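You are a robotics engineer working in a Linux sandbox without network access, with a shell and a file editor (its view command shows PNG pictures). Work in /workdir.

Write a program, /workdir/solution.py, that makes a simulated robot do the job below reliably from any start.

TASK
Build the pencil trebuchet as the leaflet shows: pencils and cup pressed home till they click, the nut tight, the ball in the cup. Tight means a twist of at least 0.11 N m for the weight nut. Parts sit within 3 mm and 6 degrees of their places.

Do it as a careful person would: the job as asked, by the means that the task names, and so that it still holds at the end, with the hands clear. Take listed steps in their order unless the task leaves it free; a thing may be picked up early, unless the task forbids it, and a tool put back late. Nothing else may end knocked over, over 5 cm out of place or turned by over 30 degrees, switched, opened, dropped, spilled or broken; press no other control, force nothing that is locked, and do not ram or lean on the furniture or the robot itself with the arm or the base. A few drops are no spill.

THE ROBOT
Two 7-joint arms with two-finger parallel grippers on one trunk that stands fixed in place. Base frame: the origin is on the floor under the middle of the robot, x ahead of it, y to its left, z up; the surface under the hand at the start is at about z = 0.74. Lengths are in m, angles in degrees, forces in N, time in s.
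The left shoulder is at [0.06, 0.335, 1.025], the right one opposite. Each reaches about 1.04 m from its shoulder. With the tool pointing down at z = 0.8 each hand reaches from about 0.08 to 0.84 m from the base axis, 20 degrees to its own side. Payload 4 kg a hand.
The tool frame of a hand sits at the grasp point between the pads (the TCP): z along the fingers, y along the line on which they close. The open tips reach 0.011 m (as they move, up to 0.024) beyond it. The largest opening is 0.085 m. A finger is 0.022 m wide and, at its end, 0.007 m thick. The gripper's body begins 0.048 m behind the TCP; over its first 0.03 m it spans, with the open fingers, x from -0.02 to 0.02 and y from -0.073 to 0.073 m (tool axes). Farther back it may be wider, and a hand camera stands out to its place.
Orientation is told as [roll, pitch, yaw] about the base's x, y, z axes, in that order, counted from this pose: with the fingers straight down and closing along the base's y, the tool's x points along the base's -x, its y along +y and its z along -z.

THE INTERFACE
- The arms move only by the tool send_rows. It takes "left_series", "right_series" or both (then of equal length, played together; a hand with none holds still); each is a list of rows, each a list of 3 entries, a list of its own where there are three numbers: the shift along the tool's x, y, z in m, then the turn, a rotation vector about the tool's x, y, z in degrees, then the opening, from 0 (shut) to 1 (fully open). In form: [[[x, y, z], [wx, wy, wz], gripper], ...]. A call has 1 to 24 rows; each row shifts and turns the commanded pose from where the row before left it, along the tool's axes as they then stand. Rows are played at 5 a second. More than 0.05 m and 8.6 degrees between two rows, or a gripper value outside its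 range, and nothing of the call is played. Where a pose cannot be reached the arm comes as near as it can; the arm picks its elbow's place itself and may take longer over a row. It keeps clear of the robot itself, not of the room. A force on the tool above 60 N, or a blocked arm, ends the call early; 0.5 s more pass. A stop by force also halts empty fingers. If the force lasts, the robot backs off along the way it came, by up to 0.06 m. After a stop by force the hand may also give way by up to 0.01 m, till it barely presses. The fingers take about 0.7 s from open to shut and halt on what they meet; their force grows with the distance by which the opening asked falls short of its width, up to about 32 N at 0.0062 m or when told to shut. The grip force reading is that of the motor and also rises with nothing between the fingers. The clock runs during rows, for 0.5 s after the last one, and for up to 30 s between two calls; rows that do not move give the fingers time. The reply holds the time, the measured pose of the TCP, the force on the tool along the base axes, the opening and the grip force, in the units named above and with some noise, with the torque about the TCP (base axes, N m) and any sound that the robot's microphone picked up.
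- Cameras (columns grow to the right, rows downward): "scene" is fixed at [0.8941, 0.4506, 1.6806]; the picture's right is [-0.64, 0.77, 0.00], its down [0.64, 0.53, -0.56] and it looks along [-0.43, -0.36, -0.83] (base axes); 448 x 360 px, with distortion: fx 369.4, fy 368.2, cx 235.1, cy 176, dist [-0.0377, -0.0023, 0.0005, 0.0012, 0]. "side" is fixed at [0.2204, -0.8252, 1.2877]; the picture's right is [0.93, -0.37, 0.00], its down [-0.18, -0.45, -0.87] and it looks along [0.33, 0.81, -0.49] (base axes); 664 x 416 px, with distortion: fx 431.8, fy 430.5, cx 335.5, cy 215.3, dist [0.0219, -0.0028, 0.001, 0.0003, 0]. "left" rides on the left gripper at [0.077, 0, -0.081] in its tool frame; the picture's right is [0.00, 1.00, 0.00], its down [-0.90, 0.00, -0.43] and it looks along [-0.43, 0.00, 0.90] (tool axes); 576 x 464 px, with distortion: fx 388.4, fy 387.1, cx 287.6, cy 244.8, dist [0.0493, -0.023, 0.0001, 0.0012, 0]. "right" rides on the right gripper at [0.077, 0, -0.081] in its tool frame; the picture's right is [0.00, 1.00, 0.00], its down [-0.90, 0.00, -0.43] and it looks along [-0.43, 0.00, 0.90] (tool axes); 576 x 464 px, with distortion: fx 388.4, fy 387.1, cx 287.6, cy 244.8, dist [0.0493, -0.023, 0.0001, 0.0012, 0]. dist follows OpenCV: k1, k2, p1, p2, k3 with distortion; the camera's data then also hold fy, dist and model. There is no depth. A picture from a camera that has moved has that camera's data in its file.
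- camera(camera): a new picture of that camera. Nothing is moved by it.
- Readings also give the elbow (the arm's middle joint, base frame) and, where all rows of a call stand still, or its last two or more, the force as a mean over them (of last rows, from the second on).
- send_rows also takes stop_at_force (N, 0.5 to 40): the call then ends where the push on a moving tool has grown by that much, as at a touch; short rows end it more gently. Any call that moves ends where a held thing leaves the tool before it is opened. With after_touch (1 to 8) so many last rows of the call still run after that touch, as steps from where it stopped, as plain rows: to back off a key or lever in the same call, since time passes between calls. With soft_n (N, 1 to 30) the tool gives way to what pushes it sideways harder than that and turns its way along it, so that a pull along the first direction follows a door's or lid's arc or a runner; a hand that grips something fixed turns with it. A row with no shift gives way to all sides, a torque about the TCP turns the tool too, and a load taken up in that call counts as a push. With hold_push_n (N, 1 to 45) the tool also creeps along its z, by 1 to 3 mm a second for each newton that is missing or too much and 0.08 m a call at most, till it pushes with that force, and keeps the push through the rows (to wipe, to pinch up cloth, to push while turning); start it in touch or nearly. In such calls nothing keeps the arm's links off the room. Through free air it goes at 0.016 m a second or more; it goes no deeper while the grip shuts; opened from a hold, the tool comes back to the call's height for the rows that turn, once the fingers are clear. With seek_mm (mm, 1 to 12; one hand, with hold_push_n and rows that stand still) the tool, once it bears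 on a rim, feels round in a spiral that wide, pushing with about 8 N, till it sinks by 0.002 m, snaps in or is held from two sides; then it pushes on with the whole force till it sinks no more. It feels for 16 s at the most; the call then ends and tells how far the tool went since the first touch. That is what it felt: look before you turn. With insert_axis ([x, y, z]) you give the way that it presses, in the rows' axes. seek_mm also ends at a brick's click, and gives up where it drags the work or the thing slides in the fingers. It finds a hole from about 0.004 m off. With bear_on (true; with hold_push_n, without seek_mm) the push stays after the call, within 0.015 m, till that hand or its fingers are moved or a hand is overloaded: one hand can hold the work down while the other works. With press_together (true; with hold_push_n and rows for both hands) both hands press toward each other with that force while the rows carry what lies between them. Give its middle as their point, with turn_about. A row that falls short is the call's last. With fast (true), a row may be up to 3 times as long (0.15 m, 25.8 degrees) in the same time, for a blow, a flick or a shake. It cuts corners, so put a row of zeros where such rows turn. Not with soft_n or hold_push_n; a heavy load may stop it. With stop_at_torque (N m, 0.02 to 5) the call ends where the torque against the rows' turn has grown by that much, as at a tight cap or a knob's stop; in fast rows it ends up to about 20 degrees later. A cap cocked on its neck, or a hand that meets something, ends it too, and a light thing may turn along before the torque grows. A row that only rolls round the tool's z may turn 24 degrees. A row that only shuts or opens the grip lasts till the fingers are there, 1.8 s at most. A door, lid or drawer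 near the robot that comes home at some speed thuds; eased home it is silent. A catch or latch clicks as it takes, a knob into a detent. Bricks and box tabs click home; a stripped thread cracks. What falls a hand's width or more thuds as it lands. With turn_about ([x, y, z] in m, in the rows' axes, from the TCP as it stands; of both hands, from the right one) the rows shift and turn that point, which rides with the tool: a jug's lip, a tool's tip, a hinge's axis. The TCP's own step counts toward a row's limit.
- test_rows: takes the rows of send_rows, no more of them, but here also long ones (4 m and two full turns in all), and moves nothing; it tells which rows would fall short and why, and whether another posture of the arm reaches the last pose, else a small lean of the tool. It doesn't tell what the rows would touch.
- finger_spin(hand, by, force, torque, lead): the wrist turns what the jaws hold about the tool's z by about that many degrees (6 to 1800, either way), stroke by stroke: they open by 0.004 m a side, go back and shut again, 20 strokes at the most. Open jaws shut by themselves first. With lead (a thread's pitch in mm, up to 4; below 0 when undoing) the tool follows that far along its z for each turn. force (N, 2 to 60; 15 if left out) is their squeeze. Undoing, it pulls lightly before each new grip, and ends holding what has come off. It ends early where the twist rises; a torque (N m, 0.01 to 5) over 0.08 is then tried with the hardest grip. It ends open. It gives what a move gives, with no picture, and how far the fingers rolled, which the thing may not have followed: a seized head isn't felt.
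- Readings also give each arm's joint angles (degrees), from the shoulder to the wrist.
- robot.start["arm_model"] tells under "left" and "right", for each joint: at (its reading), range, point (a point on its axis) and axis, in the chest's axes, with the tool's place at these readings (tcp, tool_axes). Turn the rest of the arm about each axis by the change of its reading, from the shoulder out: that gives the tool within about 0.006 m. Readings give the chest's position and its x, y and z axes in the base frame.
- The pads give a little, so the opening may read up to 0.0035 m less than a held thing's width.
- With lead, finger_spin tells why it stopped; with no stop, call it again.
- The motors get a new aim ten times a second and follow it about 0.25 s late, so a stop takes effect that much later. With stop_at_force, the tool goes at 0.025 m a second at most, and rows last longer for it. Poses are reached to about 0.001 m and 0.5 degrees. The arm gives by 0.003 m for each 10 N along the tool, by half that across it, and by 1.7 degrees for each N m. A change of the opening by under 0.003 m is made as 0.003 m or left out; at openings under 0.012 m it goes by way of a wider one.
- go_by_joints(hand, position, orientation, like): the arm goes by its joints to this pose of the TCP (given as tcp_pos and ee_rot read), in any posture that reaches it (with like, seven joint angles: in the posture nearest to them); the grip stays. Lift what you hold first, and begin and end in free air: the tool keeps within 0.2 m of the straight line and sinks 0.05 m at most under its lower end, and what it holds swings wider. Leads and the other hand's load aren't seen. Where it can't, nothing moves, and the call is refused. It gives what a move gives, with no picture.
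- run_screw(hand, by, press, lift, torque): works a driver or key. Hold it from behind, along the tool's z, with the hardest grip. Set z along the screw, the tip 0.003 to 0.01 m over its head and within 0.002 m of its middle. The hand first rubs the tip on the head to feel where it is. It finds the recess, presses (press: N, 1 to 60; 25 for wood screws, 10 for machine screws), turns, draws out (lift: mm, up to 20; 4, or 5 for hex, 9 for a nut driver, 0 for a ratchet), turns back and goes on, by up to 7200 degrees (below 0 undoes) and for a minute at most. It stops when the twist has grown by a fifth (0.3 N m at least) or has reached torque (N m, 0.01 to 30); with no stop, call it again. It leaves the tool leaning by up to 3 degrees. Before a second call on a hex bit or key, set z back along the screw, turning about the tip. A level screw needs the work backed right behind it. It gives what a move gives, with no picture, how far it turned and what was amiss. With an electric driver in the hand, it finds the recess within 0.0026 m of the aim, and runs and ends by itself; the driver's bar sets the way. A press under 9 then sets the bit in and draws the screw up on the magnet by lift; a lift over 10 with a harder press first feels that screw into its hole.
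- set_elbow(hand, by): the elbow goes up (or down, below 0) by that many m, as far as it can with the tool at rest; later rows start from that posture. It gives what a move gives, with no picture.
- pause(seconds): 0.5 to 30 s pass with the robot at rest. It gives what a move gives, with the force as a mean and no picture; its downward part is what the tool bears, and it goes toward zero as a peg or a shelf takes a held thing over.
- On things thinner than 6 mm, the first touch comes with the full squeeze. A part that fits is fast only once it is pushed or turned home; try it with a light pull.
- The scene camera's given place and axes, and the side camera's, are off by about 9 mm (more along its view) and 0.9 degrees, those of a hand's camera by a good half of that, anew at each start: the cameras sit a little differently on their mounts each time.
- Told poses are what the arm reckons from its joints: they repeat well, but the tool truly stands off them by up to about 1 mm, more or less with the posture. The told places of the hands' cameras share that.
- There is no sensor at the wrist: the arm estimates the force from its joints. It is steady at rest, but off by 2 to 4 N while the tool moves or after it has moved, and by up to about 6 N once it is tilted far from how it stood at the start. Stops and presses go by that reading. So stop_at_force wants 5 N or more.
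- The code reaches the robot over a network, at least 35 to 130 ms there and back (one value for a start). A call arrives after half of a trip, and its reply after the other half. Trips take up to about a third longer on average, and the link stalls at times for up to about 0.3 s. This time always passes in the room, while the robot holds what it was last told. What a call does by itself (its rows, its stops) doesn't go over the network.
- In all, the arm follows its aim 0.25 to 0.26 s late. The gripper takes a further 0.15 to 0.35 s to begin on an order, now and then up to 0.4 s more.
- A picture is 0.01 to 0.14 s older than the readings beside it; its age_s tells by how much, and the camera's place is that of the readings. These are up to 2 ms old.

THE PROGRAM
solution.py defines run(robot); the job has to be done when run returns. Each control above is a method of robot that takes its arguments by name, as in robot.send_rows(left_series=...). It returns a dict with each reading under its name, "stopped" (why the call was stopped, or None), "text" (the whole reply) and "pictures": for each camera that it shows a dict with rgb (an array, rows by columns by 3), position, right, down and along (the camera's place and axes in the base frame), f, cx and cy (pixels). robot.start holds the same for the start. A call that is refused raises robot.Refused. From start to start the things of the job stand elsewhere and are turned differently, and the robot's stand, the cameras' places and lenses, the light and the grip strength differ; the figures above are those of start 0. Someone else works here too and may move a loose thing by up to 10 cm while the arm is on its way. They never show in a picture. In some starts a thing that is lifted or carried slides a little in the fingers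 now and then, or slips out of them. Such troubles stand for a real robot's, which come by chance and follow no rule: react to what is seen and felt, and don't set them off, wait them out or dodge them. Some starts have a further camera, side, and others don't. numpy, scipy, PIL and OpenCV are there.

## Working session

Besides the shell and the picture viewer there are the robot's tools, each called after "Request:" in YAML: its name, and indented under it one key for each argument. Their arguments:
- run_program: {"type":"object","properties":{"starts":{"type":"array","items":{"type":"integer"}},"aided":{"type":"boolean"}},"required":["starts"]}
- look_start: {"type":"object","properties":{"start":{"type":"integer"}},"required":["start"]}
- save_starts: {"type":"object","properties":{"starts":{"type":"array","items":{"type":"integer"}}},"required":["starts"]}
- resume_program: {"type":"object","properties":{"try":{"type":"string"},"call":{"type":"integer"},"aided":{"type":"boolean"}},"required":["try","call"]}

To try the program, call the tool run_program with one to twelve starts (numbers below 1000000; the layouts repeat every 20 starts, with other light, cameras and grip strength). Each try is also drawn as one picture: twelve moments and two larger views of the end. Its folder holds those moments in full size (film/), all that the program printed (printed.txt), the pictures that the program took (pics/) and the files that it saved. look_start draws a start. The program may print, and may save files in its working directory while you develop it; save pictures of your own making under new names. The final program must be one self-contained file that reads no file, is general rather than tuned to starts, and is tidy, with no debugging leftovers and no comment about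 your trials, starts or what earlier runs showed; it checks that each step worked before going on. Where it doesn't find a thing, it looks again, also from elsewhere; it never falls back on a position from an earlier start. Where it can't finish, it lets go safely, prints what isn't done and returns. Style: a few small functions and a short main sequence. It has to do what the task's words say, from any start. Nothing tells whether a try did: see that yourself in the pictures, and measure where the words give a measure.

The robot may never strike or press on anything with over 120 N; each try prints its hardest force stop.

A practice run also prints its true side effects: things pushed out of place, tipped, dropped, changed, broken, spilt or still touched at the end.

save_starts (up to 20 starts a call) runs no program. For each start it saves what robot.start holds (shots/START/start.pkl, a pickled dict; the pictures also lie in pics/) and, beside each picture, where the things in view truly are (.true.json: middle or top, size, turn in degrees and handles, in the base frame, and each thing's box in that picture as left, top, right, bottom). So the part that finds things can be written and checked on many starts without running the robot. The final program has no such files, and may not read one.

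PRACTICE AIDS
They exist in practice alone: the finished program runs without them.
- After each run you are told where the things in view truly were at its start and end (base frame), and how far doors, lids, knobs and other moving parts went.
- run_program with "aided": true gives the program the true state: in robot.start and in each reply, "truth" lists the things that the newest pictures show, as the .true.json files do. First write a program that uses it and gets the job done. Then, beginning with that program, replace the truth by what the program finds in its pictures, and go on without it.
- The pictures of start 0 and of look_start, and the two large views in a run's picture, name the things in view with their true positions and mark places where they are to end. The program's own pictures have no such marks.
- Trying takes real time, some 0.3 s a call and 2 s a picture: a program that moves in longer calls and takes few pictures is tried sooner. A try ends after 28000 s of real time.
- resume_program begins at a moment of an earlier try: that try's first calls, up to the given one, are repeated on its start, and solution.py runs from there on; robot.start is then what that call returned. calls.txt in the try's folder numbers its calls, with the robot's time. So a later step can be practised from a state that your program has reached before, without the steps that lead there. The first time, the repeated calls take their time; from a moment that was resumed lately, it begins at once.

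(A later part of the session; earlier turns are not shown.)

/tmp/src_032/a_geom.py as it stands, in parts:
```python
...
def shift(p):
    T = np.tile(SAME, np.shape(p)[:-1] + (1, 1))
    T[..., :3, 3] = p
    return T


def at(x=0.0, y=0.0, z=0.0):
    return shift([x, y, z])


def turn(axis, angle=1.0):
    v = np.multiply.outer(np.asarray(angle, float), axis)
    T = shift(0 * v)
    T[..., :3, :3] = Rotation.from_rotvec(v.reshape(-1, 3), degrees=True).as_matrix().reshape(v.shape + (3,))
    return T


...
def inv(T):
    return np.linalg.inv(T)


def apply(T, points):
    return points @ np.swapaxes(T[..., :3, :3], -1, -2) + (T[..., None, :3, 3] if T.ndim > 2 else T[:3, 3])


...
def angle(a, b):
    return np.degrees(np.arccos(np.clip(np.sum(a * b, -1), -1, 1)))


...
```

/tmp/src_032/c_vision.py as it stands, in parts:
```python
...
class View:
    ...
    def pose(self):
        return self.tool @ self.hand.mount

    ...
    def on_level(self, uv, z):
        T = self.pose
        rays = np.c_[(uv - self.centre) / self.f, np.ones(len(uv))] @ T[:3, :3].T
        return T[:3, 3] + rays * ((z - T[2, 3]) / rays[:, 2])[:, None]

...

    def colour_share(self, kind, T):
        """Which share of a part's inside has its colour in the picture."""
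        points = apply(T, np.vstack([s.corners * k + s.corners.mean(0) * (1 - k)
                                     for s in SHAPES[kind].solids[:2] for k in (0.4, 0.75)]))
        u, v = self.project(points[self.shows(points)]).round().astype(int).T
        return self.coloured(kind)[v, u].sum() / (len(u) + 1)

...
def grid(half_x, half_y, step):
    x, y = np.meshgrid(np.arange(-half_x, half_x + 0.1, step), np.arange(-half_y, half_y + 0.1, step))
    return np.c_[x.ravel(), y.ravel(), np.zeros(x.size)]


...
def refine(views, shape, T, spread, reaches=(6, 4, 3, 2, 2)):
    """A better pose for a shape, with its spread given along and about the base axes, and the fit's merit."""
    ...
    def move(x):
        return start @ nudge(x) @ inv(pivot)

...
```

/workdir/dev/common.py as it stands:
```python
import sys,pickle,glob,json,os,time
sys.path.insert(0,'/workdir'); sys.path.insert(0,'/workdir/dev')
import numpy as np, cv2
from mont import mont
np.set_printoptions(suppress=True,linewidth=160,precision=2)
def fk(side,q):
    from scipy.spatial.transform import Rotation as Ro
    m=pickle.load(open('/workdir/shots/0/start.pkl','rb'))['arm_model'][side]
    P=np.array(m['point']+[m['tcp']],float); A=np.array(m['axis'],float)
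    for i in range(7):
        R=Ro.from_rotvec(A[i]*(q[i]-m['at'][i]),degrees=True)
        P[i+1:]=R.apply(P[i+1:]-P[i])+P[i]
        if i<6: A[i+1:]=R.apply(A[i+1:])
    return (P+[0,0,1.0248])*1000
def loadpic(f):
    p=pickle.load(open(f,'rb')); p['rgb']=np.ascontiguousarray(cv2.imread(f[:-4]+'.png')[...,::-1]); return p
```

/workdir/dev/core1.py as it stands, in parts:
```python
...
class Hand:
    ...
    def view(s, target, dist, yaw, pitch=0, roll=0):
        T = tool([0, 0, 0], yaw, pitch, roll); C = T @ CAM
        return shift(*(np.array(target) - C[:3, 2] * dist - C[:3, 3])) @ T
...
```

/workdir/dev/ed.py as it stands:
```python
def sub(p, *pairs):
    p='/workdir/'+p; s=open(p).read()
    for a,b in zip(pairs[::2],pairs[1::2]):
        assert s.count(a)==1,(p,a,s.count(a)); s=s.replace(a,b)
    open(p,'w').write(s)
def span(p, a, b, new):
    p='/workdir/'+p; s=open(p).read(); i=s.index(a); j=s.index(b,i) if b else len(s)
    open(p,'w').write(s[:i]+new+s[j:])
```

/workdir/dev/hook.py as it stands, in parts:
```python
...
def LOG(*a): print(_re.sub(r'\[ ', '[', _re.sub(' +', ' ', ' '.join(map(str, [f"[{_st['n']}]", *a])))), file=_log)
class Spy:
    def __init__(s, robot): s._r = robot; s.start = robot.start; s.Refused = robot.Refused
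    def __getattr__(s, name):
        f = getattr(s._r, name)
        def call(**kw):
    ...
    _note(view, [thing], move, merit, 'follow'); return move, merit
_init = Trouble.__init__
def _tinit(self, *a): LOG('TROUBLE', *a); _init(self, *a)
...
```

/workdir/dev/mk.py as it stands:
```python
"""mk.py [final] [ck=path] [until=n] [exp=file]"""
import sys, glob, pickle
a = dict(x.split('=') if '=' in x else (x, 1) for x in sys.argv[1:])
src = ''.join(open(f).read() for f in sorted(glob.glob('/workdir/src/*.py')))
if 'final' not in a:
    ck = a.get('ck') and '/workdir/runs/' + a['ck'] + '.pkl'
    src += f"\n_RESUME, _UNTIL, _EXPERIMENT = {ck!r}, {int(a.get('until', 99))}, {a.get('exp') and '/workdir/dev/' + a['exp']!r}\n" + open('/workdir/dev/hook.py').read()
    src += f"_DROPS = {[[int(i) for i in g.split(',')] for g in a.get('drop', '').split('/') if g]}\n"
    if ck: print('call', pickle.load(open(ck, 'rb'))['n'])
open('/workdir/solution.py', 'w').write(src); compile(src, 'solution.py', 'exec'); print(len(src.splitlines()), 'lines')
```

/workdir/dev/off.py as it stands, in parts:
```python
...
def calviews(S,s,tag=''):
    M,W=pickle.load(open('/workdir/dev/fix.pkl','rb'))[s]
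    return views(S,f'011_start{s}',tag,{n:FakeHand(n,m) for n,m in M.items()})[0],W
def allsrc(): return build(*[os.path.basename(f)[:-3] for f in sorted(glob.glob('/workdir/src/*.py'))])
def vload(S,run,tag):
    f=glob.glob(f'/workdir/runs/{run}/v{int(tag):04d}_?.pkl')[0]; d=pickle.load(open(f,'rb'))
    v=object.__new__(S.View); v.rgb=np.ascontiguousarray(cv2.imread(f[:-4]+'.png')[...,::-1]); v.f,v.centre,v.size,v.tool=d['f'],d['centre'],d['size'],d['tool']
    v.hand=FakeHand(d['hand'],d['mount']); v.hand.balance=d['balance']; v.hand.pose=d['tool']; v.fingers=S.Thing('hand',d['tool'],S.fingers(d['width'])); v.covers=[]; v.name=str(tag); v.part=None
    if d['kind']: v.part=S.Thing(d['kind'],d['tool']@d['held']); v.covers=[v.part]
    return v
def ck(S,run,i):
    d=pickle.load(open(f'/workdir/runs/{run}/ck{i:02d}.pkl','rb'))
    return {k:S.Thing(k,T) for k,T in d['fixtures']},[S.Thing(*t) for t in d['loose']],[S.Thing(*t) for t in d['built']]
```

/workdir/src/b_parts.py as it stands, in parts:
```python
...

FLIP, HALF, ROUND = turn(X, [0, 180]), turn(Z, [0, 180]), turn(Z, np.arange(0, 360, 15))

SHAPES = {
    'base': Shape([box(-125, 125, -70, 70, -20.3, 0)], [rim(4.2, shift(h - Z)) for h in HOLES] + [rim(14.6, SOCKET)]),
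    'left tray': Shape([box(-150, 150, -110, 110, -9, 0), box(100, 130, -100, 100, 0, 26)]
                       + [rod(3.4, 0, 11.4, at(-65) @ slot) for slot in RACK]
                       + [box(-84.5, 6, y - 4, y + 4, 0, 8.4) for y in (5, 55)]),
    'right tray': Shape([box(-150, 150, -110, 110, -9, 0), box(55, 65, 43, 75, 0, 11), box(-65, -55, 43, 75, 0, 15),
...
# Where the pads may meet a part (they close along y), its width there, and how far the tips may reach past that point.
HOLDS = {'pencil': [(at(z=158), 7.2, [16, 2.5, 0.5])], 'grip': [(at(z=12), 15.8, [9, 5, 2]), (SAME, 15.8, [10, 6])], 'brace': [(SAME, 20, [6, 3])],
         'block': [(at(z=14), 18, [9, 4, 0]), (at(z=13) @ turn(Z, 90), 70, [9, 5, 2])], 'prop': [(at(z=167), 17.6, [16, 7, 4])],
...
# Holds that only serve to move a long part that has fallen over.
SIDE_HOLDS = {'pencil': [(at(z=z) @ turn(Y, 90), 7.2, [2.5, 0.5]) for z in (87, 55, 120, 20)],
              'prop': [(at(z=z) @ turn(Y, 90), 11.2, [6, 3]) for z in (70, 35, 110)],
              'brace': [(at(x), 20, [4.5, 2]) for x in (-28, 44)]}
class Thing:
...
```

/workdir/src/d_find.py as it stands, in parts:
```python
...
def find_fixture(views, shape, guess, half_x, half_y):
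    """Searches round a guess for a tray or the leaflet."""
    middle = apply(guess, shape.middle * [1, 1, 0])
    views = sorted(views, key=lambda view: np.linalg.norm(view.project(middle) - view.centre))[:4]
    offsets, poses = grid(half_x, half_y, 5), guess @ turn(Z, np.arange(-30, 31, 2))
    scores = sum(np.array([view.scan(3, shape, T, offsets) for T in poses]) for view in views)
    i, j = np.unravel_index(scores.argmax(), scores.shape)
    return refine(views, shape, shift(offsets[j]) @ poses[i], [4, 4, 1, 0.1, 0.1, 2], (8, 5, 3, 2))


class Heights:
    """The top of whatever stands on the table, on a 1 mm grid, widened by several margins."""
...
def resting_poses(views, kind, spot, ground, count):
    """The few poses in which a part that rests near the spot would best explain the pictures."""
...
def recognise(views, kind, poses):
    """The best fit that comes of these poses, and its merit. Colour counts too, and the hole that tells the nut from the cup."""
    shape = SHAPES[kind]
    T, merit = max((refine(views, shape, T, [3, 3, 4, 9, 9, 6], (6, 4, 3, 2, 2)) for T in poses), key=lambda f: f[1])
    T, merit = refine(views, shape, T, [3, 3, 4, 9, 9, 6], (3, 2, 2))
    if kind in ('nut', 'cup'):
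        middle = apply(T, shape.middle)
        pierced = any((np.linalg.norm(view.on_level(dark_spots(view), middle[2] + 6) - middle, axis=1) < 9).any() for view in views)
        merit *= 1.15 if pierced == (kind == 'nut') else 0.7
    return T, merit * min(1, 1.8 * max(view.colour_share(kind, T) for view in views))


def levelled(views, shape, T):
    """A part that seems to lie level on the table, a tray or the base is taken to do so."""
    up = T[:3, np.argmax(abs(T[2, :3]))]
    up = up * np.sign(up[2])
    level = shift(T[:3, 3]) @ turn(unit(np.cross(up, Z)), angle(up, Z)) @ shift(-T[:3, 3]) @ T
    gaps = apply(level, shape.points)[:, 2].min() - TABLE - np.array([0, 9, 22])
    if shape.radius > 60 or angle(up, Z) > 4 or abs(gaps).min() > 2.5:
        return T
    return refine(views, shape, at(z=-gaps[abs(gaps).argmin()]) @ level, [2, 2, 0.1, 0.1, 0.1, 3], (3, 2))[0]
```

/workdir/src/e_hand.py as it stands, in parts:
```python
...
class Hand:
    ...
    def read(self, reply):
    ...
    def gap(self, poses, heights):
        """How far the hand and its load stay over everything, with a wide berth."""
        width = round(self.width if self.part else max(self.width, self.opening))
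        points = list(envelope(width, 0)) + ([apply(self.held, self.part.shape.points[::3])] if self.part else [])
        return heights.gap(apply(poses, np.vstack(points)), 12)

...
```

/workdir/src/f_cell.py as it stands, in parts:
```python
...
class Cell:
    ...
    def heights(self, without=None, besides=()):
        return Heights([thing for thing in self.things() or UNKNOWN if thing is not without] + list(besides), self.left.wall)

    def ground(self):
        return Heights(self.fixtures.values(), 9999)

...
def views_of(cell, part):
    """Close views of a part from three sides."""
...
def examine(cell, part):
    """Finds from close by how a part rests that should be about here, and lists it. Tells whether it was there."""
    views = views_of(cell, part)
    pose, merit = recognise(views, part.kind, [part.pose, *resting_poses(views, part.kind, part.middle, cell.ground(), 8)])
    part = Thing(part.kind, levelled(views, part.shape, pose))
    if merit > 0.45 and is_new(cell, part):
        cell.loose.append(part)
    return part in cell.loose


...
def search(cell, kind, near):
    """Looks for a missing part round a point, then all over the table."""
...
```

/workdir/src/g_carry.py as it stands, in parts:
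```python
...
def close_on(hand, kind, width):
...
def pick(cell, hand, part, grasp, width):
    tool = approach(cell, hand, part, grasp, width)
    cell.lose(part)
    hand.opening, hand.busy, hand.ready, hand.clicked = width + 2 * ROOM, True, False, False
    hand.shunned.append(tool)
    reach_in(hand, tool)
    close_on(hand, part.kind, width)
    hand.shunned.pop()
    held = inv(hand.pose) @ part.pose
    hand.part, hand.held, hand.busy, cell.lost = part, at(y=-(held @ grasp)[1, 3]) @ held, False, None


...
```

View /tmp/m.png

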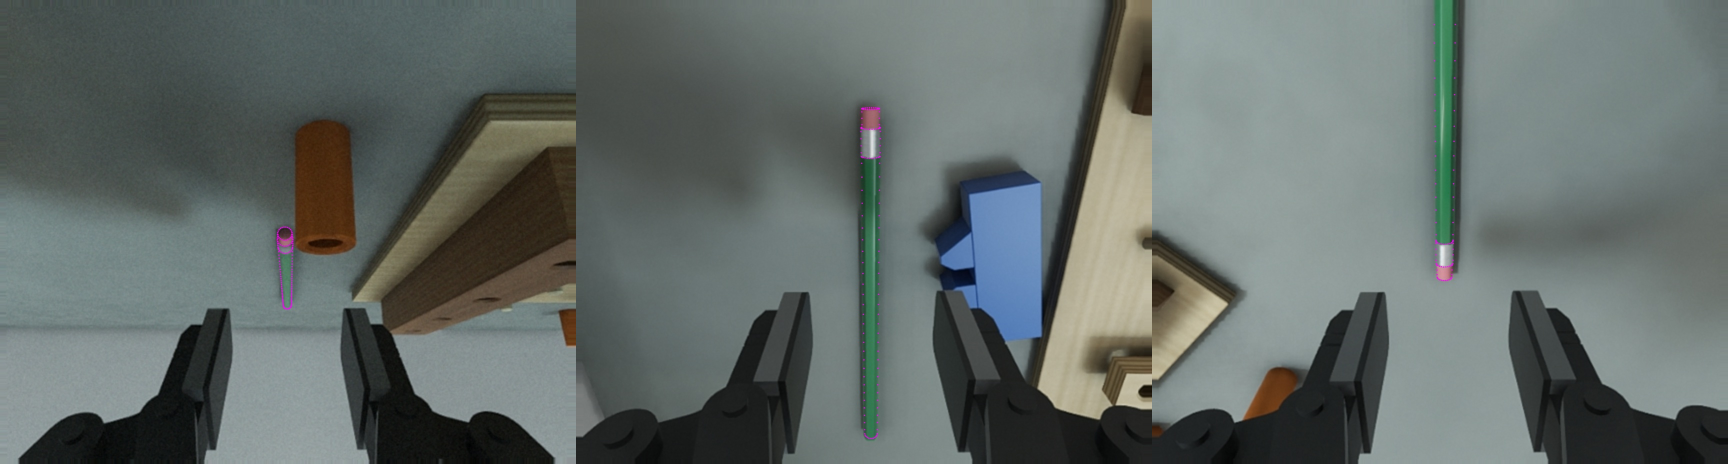

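```bash
cd /workdir/runs; grep -h -E "locate|follow|TROUBLE|force=[68]" 042_start1009/log.txt | awk -F'[][]' '$2>230 && $2<470' | cut -c1-135 | head -50; python3 - <<'E'
import cv2,numpy as np,glob
fs=sorted(glob.glob('042_start1009/o02[4-6]*.jpg'))[:2]+sorted(glob.glob('042_start1015/v*.png'))[-3:]+sorted(glob.glob('042_start1009/v*.png'))[-1:]
print(fs)
ims=[cv2.resize(cv2.imread(f),(576,464),interpolation=cv2.INTER_AREA) for f in fs]
cv2.imwrite('/tmp/m.png',np.vstack([np.hstack(ims[:3]),np.hstack(ims[3:])]))
E
```

```text
[241] locate 0241_l pencil 1 merit 0.56 at [325.3 -47.4 766.2] d [-1. -4.7 -0. ] rot [0. -0. 1.4]
[246] send l9 force=8 [390.6 15.8 795.9] r[19.2 38. 60.7] F[-1.3 -0.3 -0.2] w14.7 g0.0 | 
[254] follow 0254_l pencil 1 merit 0.58 at [383.1 -57.7 855.3] d [-0. -0.8 -1.2] rot [-1.5 1.8 -0. ]
[254] locate 0254_l base 1 merit 0.85 at [419.6 -67.4 752.1] d [-0.2 0.3 0. ] rot [-0. 0. 0.1]
[259] send l7 force=6 [392.4 -34.3 945.5] r[0.4 -42.8 -149.6] F[-3.1 -2.6 -0.7] w7.3 g38.8 | stopped in row 4 (left hand): ; 
[262] send l7 force=6 [393.8 -33.6 945.7] r[0.4 -42.8 -149.6] F[-3.2 0.2 1. ] w7.3 g38.4 | stopped in row 4 (left hand): ; 
[265] send l7 force=6 [391.9 -34.9 945.7] r[0.4 -42.8 -149.6] F[-0.5 -1.4 0.8] w7.3 g38.2 | stopped in row 4 (left hand): ; 
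[268] send l7 force=6 [393.5 -35.9 945.6] r[0.4 -42.8 -149.6] F[-0.4 -0.7 -1.7] w7.3 g38.8 | stopped in row 4 (left hand): ; 
[271] send l7 force=6 [392.2 -32.3 945.5] r[0.4 -42.8 -149.6] F[-3.6 -1.9 1.1] w7.3 g38.3 | stopped in row 4 (left hand): ; 
[271] TROUBLE the pencil did not go in
[280] send l8 force=6 [390.8 17.3 794. ] r[20.2 40.4 62.1] F[-2.8 -0.4 1. ] w7.3 g39.0 | 
[281] send l4 force=6 [391.6 17.8 790.2] r[20.3 40.4 62. ] F[-3.9 -0.1 0.1] w7.3 g38.7 | 
[300] locate 0300_l pencil 1 merit 0.69 at [323.2 -48.1 763.4] d [-0.7 1.2 -0. ] rot [-0. 0. -0.8]
[305] send l9 force=8 [389. 14.6 796.3] r[18.6 36.7 60.2] F[-3.3 0.3 -0.5] w14.7 g0.1 | 
[312] follow 0312_l pencil 1 merit 0.58 at [384.4 -57.3 857.4] d [0.8 -0.3 -0.1] rot [0.5 -1.1 0. ]
[312] locate 0312_l base 1 merit 0.85 at [419.9 -67.3 752.1] d [0.3 0.1 0. ] rot [-0. 0. 0.]
[317] send l7 force=6 [399.1 -31.5 942.4] r[0.3 -46.4 -149.3] F[-1.8 -0.1 1.2] w7.3 g38.5 | stopped in row 4 (left hand): ; 
[320] send l7 force=6 [400.3 -31.2 942.7] r[0.2 -46.3 -149.3] F[-3.2 -0.1 -0.4] w7.3 g38.7 | stopped in row 5 (left hand): ; 
[323] send l7 force=6 [398. -32.3 942.5] r[0.4 -46.3 -149.4] F[-2.3 0.5 -0.5] w7.3 g38.7 | stopped in row 5 (left hand): ; 
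[326] send l7 force=6 [399.8 -33. 942.5] r[0.5 -46.6 -149.6] F[-2.3 -0.4 1.6] w7.3 g38.8 | stopped in row 5 (left hand): ; 
[329] send l7 force=6 [398.6 -29.9 942.5] r[0.5 -46.6 -149.6] F[-2.4 -0.6 0.2] w7.3 g38.6 | stopped in row 4 (left hand): ; 
[329] TROUBLE the pencil did not go in
[335] follow 0335_l pencil 1 merit 0.62 at [387.2 -52.8 857.9] d [0. 1.1 0.1] rot [0.7 -0.3 0. ]
[335] locate 0335_l base 1 merit 0.82 at [419.9 -66.7 752.1] d [0. 0.6 -0. ] rot [-0. 0. 0.1]
[340] send l7 force=6 [396.4 -25.8 942.1] r[0.6 -47.1 -134.6] F[-2.2 -0.1 0.1] w7.3 g38.8 | stopped in row 4 (left hand): ; 
[343] send l6 force=6 [397. -25.4 942. ] r[0.9 -47.3 -134.8] F[-3.4 -1.3 1.1] w7.3 g39.1 | stopped in row 4 (left hand): ; 
[346] send l7 force=6 [395.6 -27.4 942.1] r[0.9 -47.3 -134.8] F[-2.4 0.9 -0.3] w7.3 g39.0 | stopped in row 4 (left hand): ; 
[349] send l7 force=6 [397.1 -27.3 942. ] r[1.1 -47.5 -135. ] F[-2.1 -1.4 -0.6] w7.3 g38.6 | stopped in row 5 (left hand): ; 
[352] send l6 force=6 [395.1 -25.7 942.2] r[0.9 -47. -134.9] F[-2.7 0.8 -0.6] w7.3 g38.5 | stopped in row 4 (left hand): ; 
[352] TROUBLE the pencil did not go in
[358] follow 0358_l pencil 1 merit 0.67 at [388.5 -51.3 857.3] d [-0.7 0.2 -0.8] rot [0.8 -0. 0. ]
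[358] locate 0358_l base 1 merit 0.81 at [419.9 -67. 752. ] d [-0.1 -0.3 -0.1] rot [0. 0. -0.1]
[363] send l7 force=6 [390.9 -21.2 941.7] r[1.5 -47.7 -120.3] F[-3. 2.5 0.7] w7.3 g38.4 | stopped in row 5 (left hand): ; 
[366] send l7 force=6 [391.3 -20.1 941.7] r[1.7 -47.9 -120.4] F[-1.4 -0.6 0.1] w7.3 g39.2 | stopped in row 5 (left hand): ; 
[369] send l7 force=6 [390.4 -22. 941.7] r[1.7 -47.9 -120.4] F[-1.3 0.8 -1.7] w7.3 g38.9 | stopped in row 5 (left hand): ; 
[372] send l7 force=6 [392.6 -22.7 941.7] r[1.7 -47.9 -120.4] F[-1.2 0. -0.5] w7.3 g38.4 | stopped in row 5 (left hand): ; 
[375] send l7 force=6 [389.7 -20.5 941.8] r[1.6 -47.9 -120.4] F[-0.2 -0.6 -0.3] w7.3 g38.8 | stopped in row 5 (left hand): ; 
[375] TROUBLE the pencil did not go in
[384] send l8 force=6 [388.7 13.6 800.6] r[18.2 34.6 58.4] F[-2.4 0. 0.3] w7.3 g38.7 | 
[385] send l4 force=6 [388.6 13.5 797.4] r[18.2 34.6 58.4] F[-1. 0.8 -1. ] w7.3 g38.6 | 
[404] locate 0404_l pencil 1 merit 0.72 at [323.9 -46. 759.5] d [0.6 0.6 -0. ] rot [0. -0. 0.1]
[409] send l9 force=8 [389.8 13.5 798.2] r[19.6 32.9 59.8] F[-2.5 -0.1 -0.7] w14.7 g0.0 | 
[416] follow 0416_l pencil 1 merit 0.62 at [386. -56.9 856. ] d [1. -0.2 -0.7] rot [-0.4 0.4 -0. ]
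[416] locate 0416_l base 1 merit 0.85 at [420. -67. 752.] d [0.1 -0. -0. ] rot [0. 0. 0.1]
[421] send l7 force=6 [397.4 -31.8 931.5] r[0.1 -44.7 -149. ] F[-0.4 -1.3 0.8] w7.3 g38.3 | 
[422] send l5 force=6 [397.9 -31.8 928.3] r[0.1 -44.8 -149. ] F[-2.8 2.1 4.4] w7.3 g38.4 | 
[434] TROUBLE a part slipped in the fingers
[453] locate 0453_l pencil 1 merit 0.59 at [375. -48.7 845.6] d [1.5 -2.2 -0. ] rot [-0. 0. 0.]
[456] send l9 force=8 [372.1 -50.3 925.3] r[-2.7 0.2 121.2] F[0.2 -0.7 -1.2] w14.7 g0.0 | 
[462] follow 0462_l pencil 1 merit 0.69 at [365.6 -51.7 853.3] d [-0.3 0.5 -7.9] rot [0.9 0.6 -0. ]
['042_start1009/o0241_l.jpg', '042_start1009/o0254_l.jpg', '042_start1015/v0498_l.png', '042_start1015/v0502_l.png', '042_start1015/v0506_l.png', '042_start1009/v1007_r.png']
```

View /tmp/m.png

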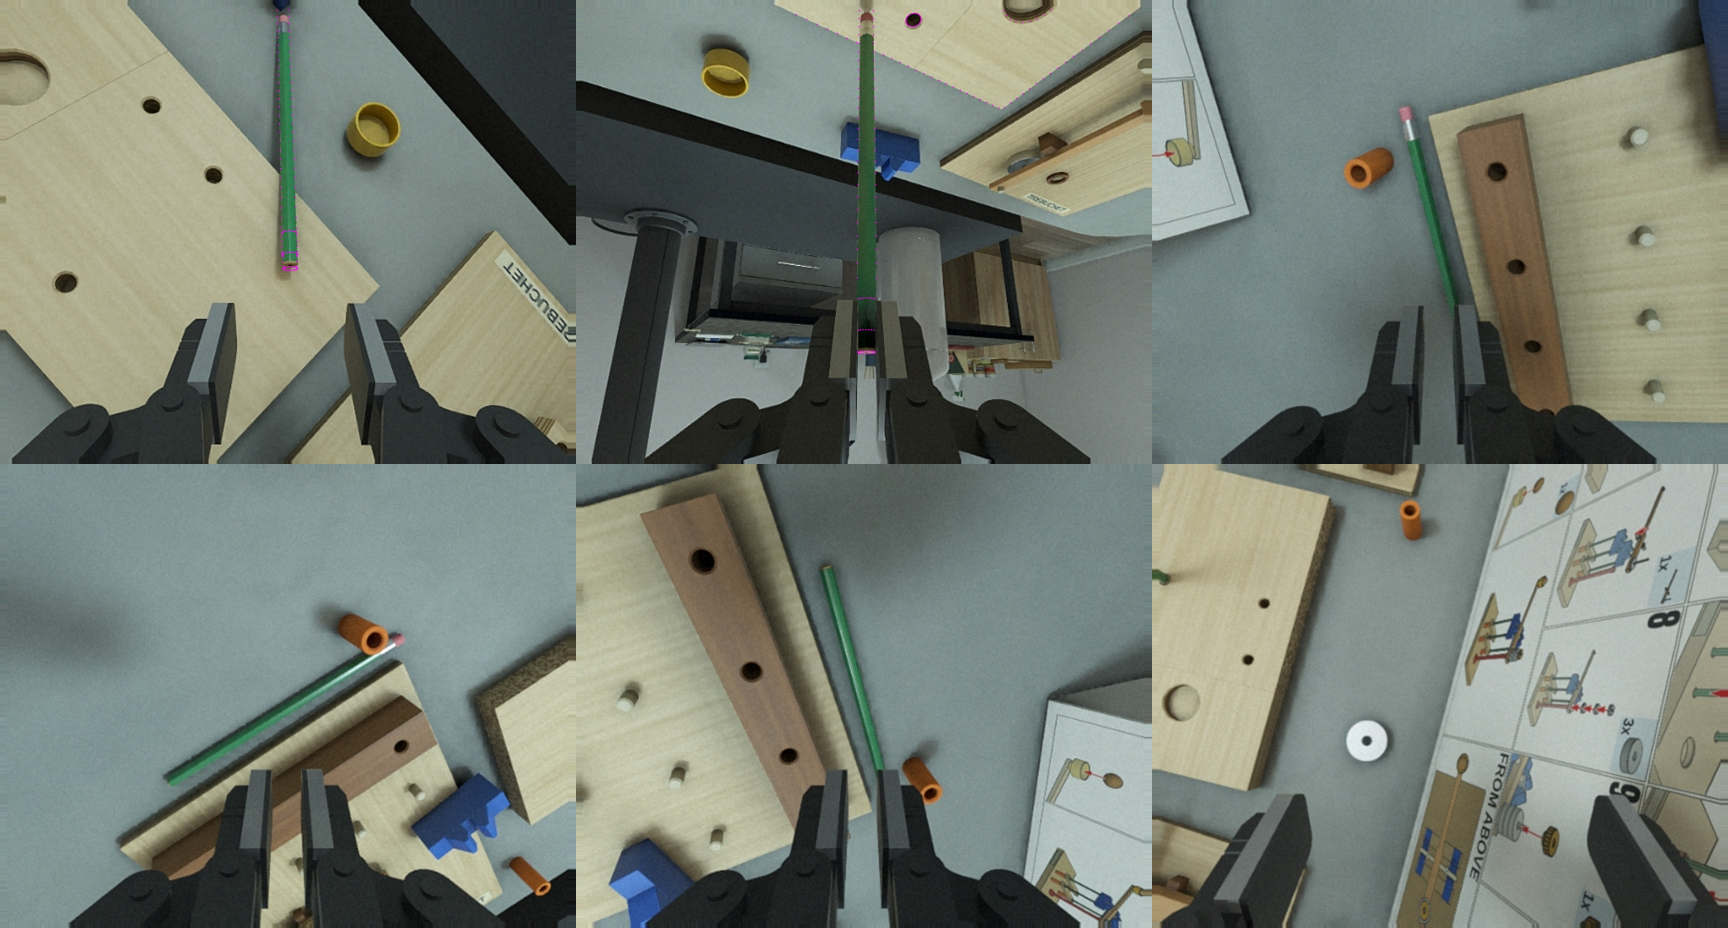

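```bash
cd /workdir/dev; cat > /tmp/e.py <<'E'
import sys; sys.path.insert(0,'/workdir/dev')
from ed import *
sub('src/b_parts.py',"[(at(z=z) @ turn(Y, 90), 7.2, [2.5, 0.5]) for z in (87, 55, 120, 20)]","[(at(0, y, z) @ side, 7.2, [2.5, 0.5]) for y in (0, -3.5, 3.5) for z in (87, 50, 125, 10) for side in SIDES]",
 "[(at(z=z) @ turn(Y, 90), 11.2, [6, 3]) for z in (70, 35, 110)]","[(at(z=z) @ side, 11.2, [6, 3]) for z in (70, 35, 110) for side in SIDES]",
 "FLIP, HALF, ROUND = turn(X, [0, 180]), turn(Z, [0, 180]),","FLIP, HALF, SIDES, ROUND = turn(X, [0, 180]), turn(Z, [0, 180]), turn(Y, [90, -90]),",
 "7.2, [16, 2.5, 0.5])], 'grip'","7.2, [16, 7, 2.5, 0.5])], 'grip'")
sub('src/g_carry.py','''    close_on(hand, part.kind, width)
''','''    if part.kind == 'pencil' and part.pose[2, 2] < 0.5:  # it slips from under the tips unless they are on the ground
        hand.move(at(z=-4.8) @ hand.aim, 1.2, stop_at_force=6)
    close_on(hand, part.kind, width)
''')
sub('src/c_vision.py','''    def colour_share(self, kind, T):
        """Which share of a part's inside has its colour in the picture."""
        points = apply(T, np.vstack([s.corners * k + s.corners.mean(0) * (1 - k)
                                     for s in SHAPES[kind].solids[:2] for k in (0.4, 0.75)]))
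''','''    def colour_share(self, kind, T, which=slice(2)):
        """Which share of the inside of some of a part's solids has its colour in the picture."""
        points = apply(T, np.vstack([s.corners * k + s.corners.mean(0) * (1 - k) for s in SHAPES[kind].solids[which] for k in (0.4, 0.75)]))
''')
sub('src/d_find.py','''Colour counts too, and the hole that tells the nut from the cup."""''','''Colour counts too: it tells a pencil's ends apart,
    and a dark hole tells the nut from the cup."""''',
'''    T, merit = refine(views, shape, T, [3, 3, 4, 9, 9, 6], (3, 2, 2))
''','''    if kind == 'pencil':
        T = min(T, T @ at(z=174.2) @ FLIP[1], key=lambda T: sum(view.colour_share(kind, T, slice(1, 3)) for view in views))
    T, merit = refine(views, shape, T, [3, 3, 4, 9, 9, 6], (3, 2, 2))
''')
E
python3 /tmp/e.py; cat > /tmp/t.py <<'E'
import sys; sys.path.insert(0,'/workdir/dev')
from off import *
import time
S=allsrc(); np.set_printoptions(suppress=True,precision=1,linewidth=200)
import re
def tags(run): return sorted(int(os.path.basename(f)[1:5]) for f in glob.glob(f'/workdir/runs/{run}/v*.pkl'))
for run,last,spot in [('042_start1009',241,[325,-47,766]),('042_start1009',300,[325,-47,766]),('042_start1015',9999,[650,363,743]),('042_start1002',290,[414,489,743]),('042_start1002',704,[546,542,743]),('041_start89',199,[483,-1,765])]:
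    tg=[t for t in tags(run) if t<last][-3:]; V=[vload(S,run,t) for t in tg]
    F,L,B=ck(S,run,0); g=S.Heights(F.values(),9999)
    if last==9999: spot=V[-1].on_level(np.array([V[-1].centre]),743)[0]
    t=time.time(); T,m=S.recognise(V,'pencil',S.resting_poses(V,'pencil',np.array(spot,float),g,8))
    print(run,tg,T[:3,3],T[:3,2]*100,round(m,2),[round(sum(v.colour_share('pencil',U,slice(1,3)) for v in V),2) for U in (T,T@S.at(z=174.2)@S.FLIP[1])],round(time.time()-t))
E
python3 /tmp/t.py
```

```text
042_start1009 [227, 231, 236] [381.5  18.1 770.5] [-66.7 -73.7 -11.4] 0.51 [np.float64(0.08), np.float64(1.64)] 5
042_start1009 [288, 292, 296] [382.4  13.4 765.5] [-70.4 -70.9  -4.2] 0.37 [np.float64(0.0), np.float64(2.04)] 4
042_start1015 [498, 502, 506] [619.6 355.2 741.6] [ -3.  -99.9  -1.1] 0.56 [np.float64(0.0), np.float64(1.66)] 4
042_start1002 [275, 279, 284] [327.2 492.6 739.1] [100.   -1.5   2.6] 0.61 [np.float64(0.13), np.float64(1.49)] 4
042_start1002 [689, 694, 698] [484.5 604.  743.9] [ 71.6 -69.8   0.1] 0.63 [np.float64(0.0), np.float64(1.99)] 4
041_start89 [187, 192, 197] [530.3  72.3 765.5] [-54.  -84.1  -0.1] 0.78 [np.float64(0.05), np.float64(2.98)] 4
```

```bash
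cd /workdir/dev; cat > /tmp/t.py <<'E'
import sys; sys.path.insert(0,'/workdir/dev')
from off import *
import time,re
S=allsrc(); np.set_printoptions(suppress=True,precision=1,linewidth=200)
from types import SimpleNamespace
exec('''
def settled(views, shape, T, heights):
    middle = shift(apply(T, shape.middle))
    for tilts in (grid(12, 12, 1), grid(1, 1, 0.2)):
        poses = middle @ turn(tilts) @ inv(middle) @ T
        gaps = heights.gap(apply(poses, shape.points[::len(shape.points) // 300 + 1]), 0)
        best = np.argmax(gaps - 0.01 * np.linalg.norm(tilts, axis=1))
        T = poses[best]
    return refine(views, shape, at(z=-gaps[best]) @ T, [2, 2, 0.1, 0.1, 0.1, 3], (4, 3, 2))
''',S.__dict__)
def triples(run):
    txt=open(f'/workdir/runs/{run}/log.txt').read(); steps=[(int(a),int(b),c) for a,b,c in re.findall(r'\[(\d+)\] ===== step (\d+) fit the (\w+)',txt)]
    tg=sorted(int(os.path.basename(f)[1:5]) for f in glob.glob(f'/workdir/runs/{run}/v*.pkl')); ov={int(os.path.basename(f)[1:5]) for f in glob.glob(f'/workdir/runs/{run}/o*.jpg')}
    for i in range(3,len(tg)):
        if tg[i] in ov and not ov&set(tg[i-3:i]) and tg[i-3]>steps[0][0]:
            m=re.search(r'locate %04d_\w (\w+) 1 merit (\S+) at \[([^\]]*)\]'%tg[i],txt)
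            if m and float(m.group(2))>.4: yield tg[i-3:i],m.group(1),np.array(m.group(3).split(),float),[s for s in steps if s[0]<tg[i]][-1][1]
for run in sys.argv[1:]:
  for tg,kind,spot,i in triples(run):
    V=[vload(S,run,t) for t in tg]; F,L,B=ck(S,run,i); g=S.Heights(F.values(),9999); sh=S.SHAPES[kind]
    others=[t for t in [*F.values(),*L,*B] if not(t.kind==kind and (np.linalg.norm(t.middle-spot)<15 or kind=='pencil' and t in L))]
    for v in V: v.covers=[t for t in others if np.linalg.norm(t.middle-spot)<t.shape.radius+sh.radius+80]
    T,m=S.recognise(V,kind,S.resting_poses(V,kind,spot,g,8)); m=S.refine(V,sh,T,[1,1,1,1,1,1],(2,))[1]
    U,m2=S.settled(V,sh,T,S.Heights(others,9999)); O=S.levelled(V,sh,T)
    f=lambda T:f"{S.apply(T,sh.middle)[2]:.1f} t{S.angle(T[:3,2],S.Z):.1f}"
    print(run[-4:],tg[0],kind,'free',f(T),'%.2f'%m,'| settled',f(U),'%.2f'%m2,'| old',f(O),'<<<' if m2<.9*m else '')
E
(python3 /tmp/t.py 042_start1002 042_start1016 042_start1015 > /tmp/a.txt &  python3 /tmp/t.py 041_start87 041_start88 041_start80 > /tmp/b.txt; wait); cat /tmp/a.txt /tmp/b.txt
```

```text
1002 174 pencil free 765.4 t90.2 0.79 | settled 765.9 t90.0 0.76 | old 765.4 t90.2 
1002 275 pencil free 743.0 t89.6 0.73 | settled 743.7 t90.1 0.69 | old 743.0 t89.6 
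1002 314 pencil free 740.4 t89.9 0.65 | settled 743.8 t89.8 0.47 | old 740.4 t89.9 <<<
1002 349 pencil free 743.9 t90.2 0.65 | settled 743.7 t90.0 0.65 | old 743.9 t90.2 
1002 385 pencil free 743.9 t89.9 0.61 | settled 743.7 t89.9 0.59 | old 743.9 t89.9 
1002 422 pencil free 744.2 t90.1 0.63 | settled 743.7 t89.9 0.60 | old 744.2 t90.1 
1002 455 pencil free 743.6 t90.0 0.70 | settled 743.6 t90.0 0.71 | old 743.6 t90.0 
1002 490 pencil free 743.7 t90.0 0.70 | settled 743.7 t89.9 0.70 | old 743.7 t90.0 
1002 526 pencil free 745.0 t91.4 0.59 | settled 743.6 t90.0 0.68 | old 745.0 t91.4 
1002 576 pencil free 743.7 t90.0 0.69 | settled 743.7 t90.0 0.69 | old 743.7 t90.0 
1002 615 pencil free 743.6 t89.8 0.70 | settled 743.7 t90.0 0.69 | old 743.6 t89.8 
1002 651 pencil free 743.7 t90.4 0.70 | settled 743.7 t90.0 0.69 | old 743.7 t90.4 
1002 689 pencil free 743.9 t90.0 0.70 | settled 743.7 t89.9 0.69 | old 743.9 t90.0 
1016 161 pencil free 765.6 t90.0 0.76 | settled 765.6 t89.9 0.76 | old 765.6 t90.0 
1016 281 pencil free 765.4 t90.0 0.75 | settled 765.3 t89.9 0.76 | old 765.4 t90.0 
1016 316 pencil free 765.4 t90.0 0.81 | settled 765.3 t89.9 0.80 | old 765.4 t90.0 
1016 352 pencil free 765.4 t90.0 0.74 | settled 765.4 t89.9 0.74 | old 765.4 t90.0 
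1016 420 pencil free 742.9 t90.1 0.72 | settled 743.6 t90.0 0.69 | old 742.9 t90.1 
1016 453 pencil free 739.6 t89.8 0.62 | settled 743.6 t90.0 0.60 | old 739.6 t89.8 
1016 488 pencil free 742.8 t90.1 0.65 | settled 743.5 t90.0 0.64 | old 742.8 t90.1 
1016 524 pencil free 742.2 t90.6 0.63 | settled 743.6 t90.0 0.66 | old 742.2 t90.6 
1016 560 pencil free 739.3 t90.0 0.63 | settled 743.6 t90.0 0.42 | old 739.3 t90.0 <<<
1016 596 pencil free 743.4 t90.0 0.76 | settled 743.6 t90.0 0.75 | old 743.4 t90.0 
1016 633 pencil free 743.0 t90.1 0.75 | settled 743.5 t90.0 0.72 | old 743.0 t90.1 
1016 668 pencil free 743.5 t90.0 0.76 | settled 743.6 t90.0 0.76 | old 743.5 t90.0 
1015 149 pencil free 775.0 t93.5 0.28 | settled 771.6 t76.7 0.16 | old 775.0 t93.5 <<<
1015 281 pencil free 743.2 t90.0 0.75 | settled 743.6 t90.0 0.74 | old 743.2 t90.0 
1015 317 pencil free 742.7 t89.4 0.51 | settled 743.6 t90.0 0.50 | old 742.7 t89.4 
1015 355 pencil free 743.4 t89.8 0.75 | settled 743.6 t90.0 0.75 | old 743.4 t89.8 
rt87 252 grip free 765.4 t0.6 0.83 | settled 765.7 t0.1 0.80 | old 765.9 t0.0 
rt87 291 grip free 756.7 t0.3 0.77 | settled 756.9 t0.1 0.74 | old 756.9 t0.0 
rt87 328 grip free 756.6 t0.4 0.79 | settled 757.0 t0.1 0.76 | old 756.9 t0.0 
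rt87 366 grip free 765.7 t0.2 0.76 | settled 765.7 t0.1 0.76 | old 765.9 t0.0 
rt87 455 block free 760.4 t0.1 0.79 | settled 759.4 t0.1 0.59 | old 759.4 t0.0 <<<
rt87 494 block free 769.2 t0.1 0.72 | settled 768.1 t0.1 0.50 | old 768.4 t0.0 <<<
rt87 586 weight free 744.7 t0.3 0.67 | settled 744.6 t0.1 0.67 | old 744.5 t0.0 
rt87 625 weight free 744.8 t0.2 0.68 | settled 744.5 t0.0 0.66 | old 744.5 t0.0 
rt87 665 weight free 744.3 t0.2 0.65 | settled 744.5 t0.1 0.64 | old 744.5 t0.0 
rt87 707 weight free 744.8 t0.9 0.77 | settled 744.6 t0.1 0.76 | old 744.5 t0.0 
rt87 748 nut free 747.6 t1.0 0.74 | settled 747.0 t0.1 0.62 | old 746.9 t0.0 <<<
rt87 788 nut free 752.5 t58.9 0.70 | settled 750.5 t45.9 0.38 | old 752.5 t58.9 <<<
rt87 822 nut free 756.4 t1.0 0.72 | settled 755.1 t0.1 0.42 | old 755.9 t0.0 <<<
rt87 887 cup free 750.5 t0.4 0.81 | settled 750.1 t0.1 0.76 | old 750.1 t0.0 
rt87 921 cup free 749.8 t0.6 0.64 | settled 750.0 t0.1 0.64 | old 750.0 t0.0 
rt87 995 ball free 760.6 t1.6 0.71 | settled 759.1 t0.1 0.41 | old 759.9 t0.0 <<<
rt88 253 grip free 756.4 t0.3 0.83 | settled 756.9 t0.1 0.73 | old 756.9 t0.0 <<<
rt88 299 grip free 756.3 t0.2 0.78 | settled 756.9 t0.1 0.67 | old 756.9 t0.0 <<<
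rt88 338 grip free 766.1 t0.3 0.78 | settled 766.0 t0.0 0.78 | old 766.0 t0.0 
rt88 374 grip free 757.1 t0.2 0.76 | settled 757.0 t0.1 0.76 | old 757.0 t0.0 
rt88 463 block free 760.8 t0.2 0.77 | settled 759.4 t0.1 0.46 | old 759.4 t0.0 <<<
rt88 508 block free 760.3 t0.1 0.77 | settled 759.4 t0.1 0.61 | old 759.3 t0.0 <<<
rt88 608 weight free 744.3 t0.4 0.68 | settled 744.5 t0.0 0.67 | old 744.5 t0.0 
rt88 661 weight free 744.3 t0.1 0.74 | settled 744.5 t0.1 0.73 | old 744.5 t0.0 
rt88 699 weight free 744.2 t0.4 0.70 | settled 744.5 t0.1 0.67 | old 744.4 t0.0 
rt88 737 weight free 751.7 t27.7 0.66 | settled 750.6 t22.5 0.42 | old 751.7 t27.7 <<<
rt88 776 nut free 746.7 t0.4 0.74 | settled 746.8 t0.0 0.74 | old 746.8 t0.0 
rt88 835 cup free 758.6 t0.5 0.73 | settled 758.2 t0.1 0.63 | old 759.0 t0.0 <<<
rt88 870 cup free 749.8 t0.2 0.84 | settled 750.0 t0.1 0.83 | old 750.0 t0.0 
rt88 939 ball free 750.8 t2.9 0.83 | settled 750.8 t0.1 0.83 | old 750.8 t0.0 
rt80 255 grip free 755.7 t0.5 0.58 | settled 756.9 t0.1 0.41 | old 756.9 t0.0 <<<
rt80 295 grip free 764.8 t0.3 0.71 | settled 764.7 t0.1 0.70 | old 765.9 t0.0 
rt80 332 grip free 755.9 t0.2 0.70 | settled 756.9 t0.1 0.55 | old 756.9 t0.0 <<<
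rt80 374 grip free 755.8 t0.3 0.68 | settled 756.9 t0.1 0.53 | old 756.9 t0.0 <<<
rt80 461 block free 759.3 t0.2 0.71 | settled 759.3 t0.1 0.70 | old 759.3 t0.0 
rt80 499 block free 760.3 t0.1 0.71 | settled 759.4 t0.2 0.58 | old 759.3 t0.0 <<<
rt80 591 weight free 753.9 t0.4 0.66 | settled 753.2 t0.1 0.59 | old 753.6 t0.0 <<<
rt80 629 weight free 745.2 t0.4 0.72 | settled 744.6 t0.1 0.61 | old 744.6 t0.0 <<<
rt80 709 weight free 744.6 t0.7 0.64 | settled 744.5 t0.1 0.63 | old 744.5 t0.0 
rt80 750 nut free 747.5 t0.2 0.62 | settled 746.9 t0.1 0.54 | old 746.9 t0.0 <<<
rt80 818 cup free 750.3 t0.3 0.80 | settled 750.1 t0.1 0.79 | old 750.1 t0.0 
rt80 854 cup free 750.4 t0.0 0.81 | settled 750.1 t0.0 0.76 | old 750.1 t0.0 
rt80 929 ball free 750.8 t0.7 0.71 | settled 750.8 t0.0 0.71 | old 750.8 t0.0 
```

```bash
cd /workdir/dev; cat > /tmp/e.py <<'E'
import sys; sys.path.insert(0,'/workdir/dev')
from ed import *
span('src/d_find.py','def levelled',None,'''def settled(views, shape, T, ground):
    """Pictures tell height and slope poorly, so a part that nearly rests on the ground is taken to do so."""
    middle, points, rest = shift(apply(T, shape.middle)), shape.points[::len(shape.points) // 300 + 1], T
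    for tilts in (grid(8, 8, 1), grid(1, 1, 0.2)):
        poses = middle @ turn(tilts) @ inv(middle) @ rest
        gaps = ground.gap(apply(poses, points), 0)
        best = np.argmax(gaps - 0.01 * np.linalg.norm(tilts, axis=1))
        rest = poses[best]
    rest = at(z=-gaps[best]) @ rest
    if abs(apply(rest, points) - apply(T, points)).max() > 1.5 + shape.radius / 18:
        return T
    return refine(views, shape, rest, [2, 2, 0.1, 0.1, 0.1, 3], (6, 4, 3, 2))[0]
''')
sub('src/d_find.py','[4, 4, 1, 0.1, 0.1, 2]','[4, 4, 0.1, 0.1, 0.1, 2]')
sub('src/f_cell.py','''    views = views_of(cell, part)
    pose, merit = recognise(views, part.kind, [part.pose, *resting_poses(views, part.kind, part.middle, cell.ground(), 8)])
    part = Thing(part.kind, levelled(views, part.shape, pose))''','''    views, ground = views_of(cell, part), cell.ground()
    pose, merit = recognise(views, part.kind, [part.pose, *resting_poses(views, part.kind, part.middle, ground, 8)])
    part = Thing(part.kind, settled(views, part.shape, pose, ground))''')
sub('dev/hook.py','''_init = Trouble''','''_examine = examine
def examine(cell, part):
    r = _examine(cell, part); p = cell.loose[-1] if r else part
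    LOG('examine', p.kind, r, p.middle, 'z-axis', 100 * p.pose[:3, 2]); return r
_init = Trouble''')
E
python3 /tmp/e.py; python3 mk.py until=4 drop=0,1/2,3; grep -h "loose base" ../runs/041*/log.txt | cut -c1-130
```

```text
1602 lines
[121] loose base [521.9 40.8 751.3] t0; left tray [500.4 298.4 756.1] t0; right tray [499.8 -253.7 751.6] t0; leaflet [789. 49.2 8
[118] loose base [415. 72.1 752.1] t0; left tray [382.6 347.7 756.9] t0; right tray [400.6 -201.9 751. ] t0; leaflet [689.9 47.8 8
[117] loose base [571.9 71.3 752. ] t0; left tray [534.6 354.6 756.9] t0; right tray [550.7 -202.5 750.8] t0; leaflet [853. 50.6 8
[116] loose base [565. 23.1 752.3] t0; left tray [549.3 298.7 757.2] t0; right tray [550.6 -253.2 751.1] t0; leaflet [853.8 10. 87
[116] loose base [515.1 -20.9 752.7] t0; left tray [499.8 248.4 757.4] t0; right tray [500.1 -302.7 751.1] t0; leaflet [829.4 -28.
[114] loose base [420.2 -67.5 752.2] t0; left tray [400.7 197.5 756.9] t0; right tray [393.5 -342.6 751.2] t0; leaflet [701.1 -68.
```

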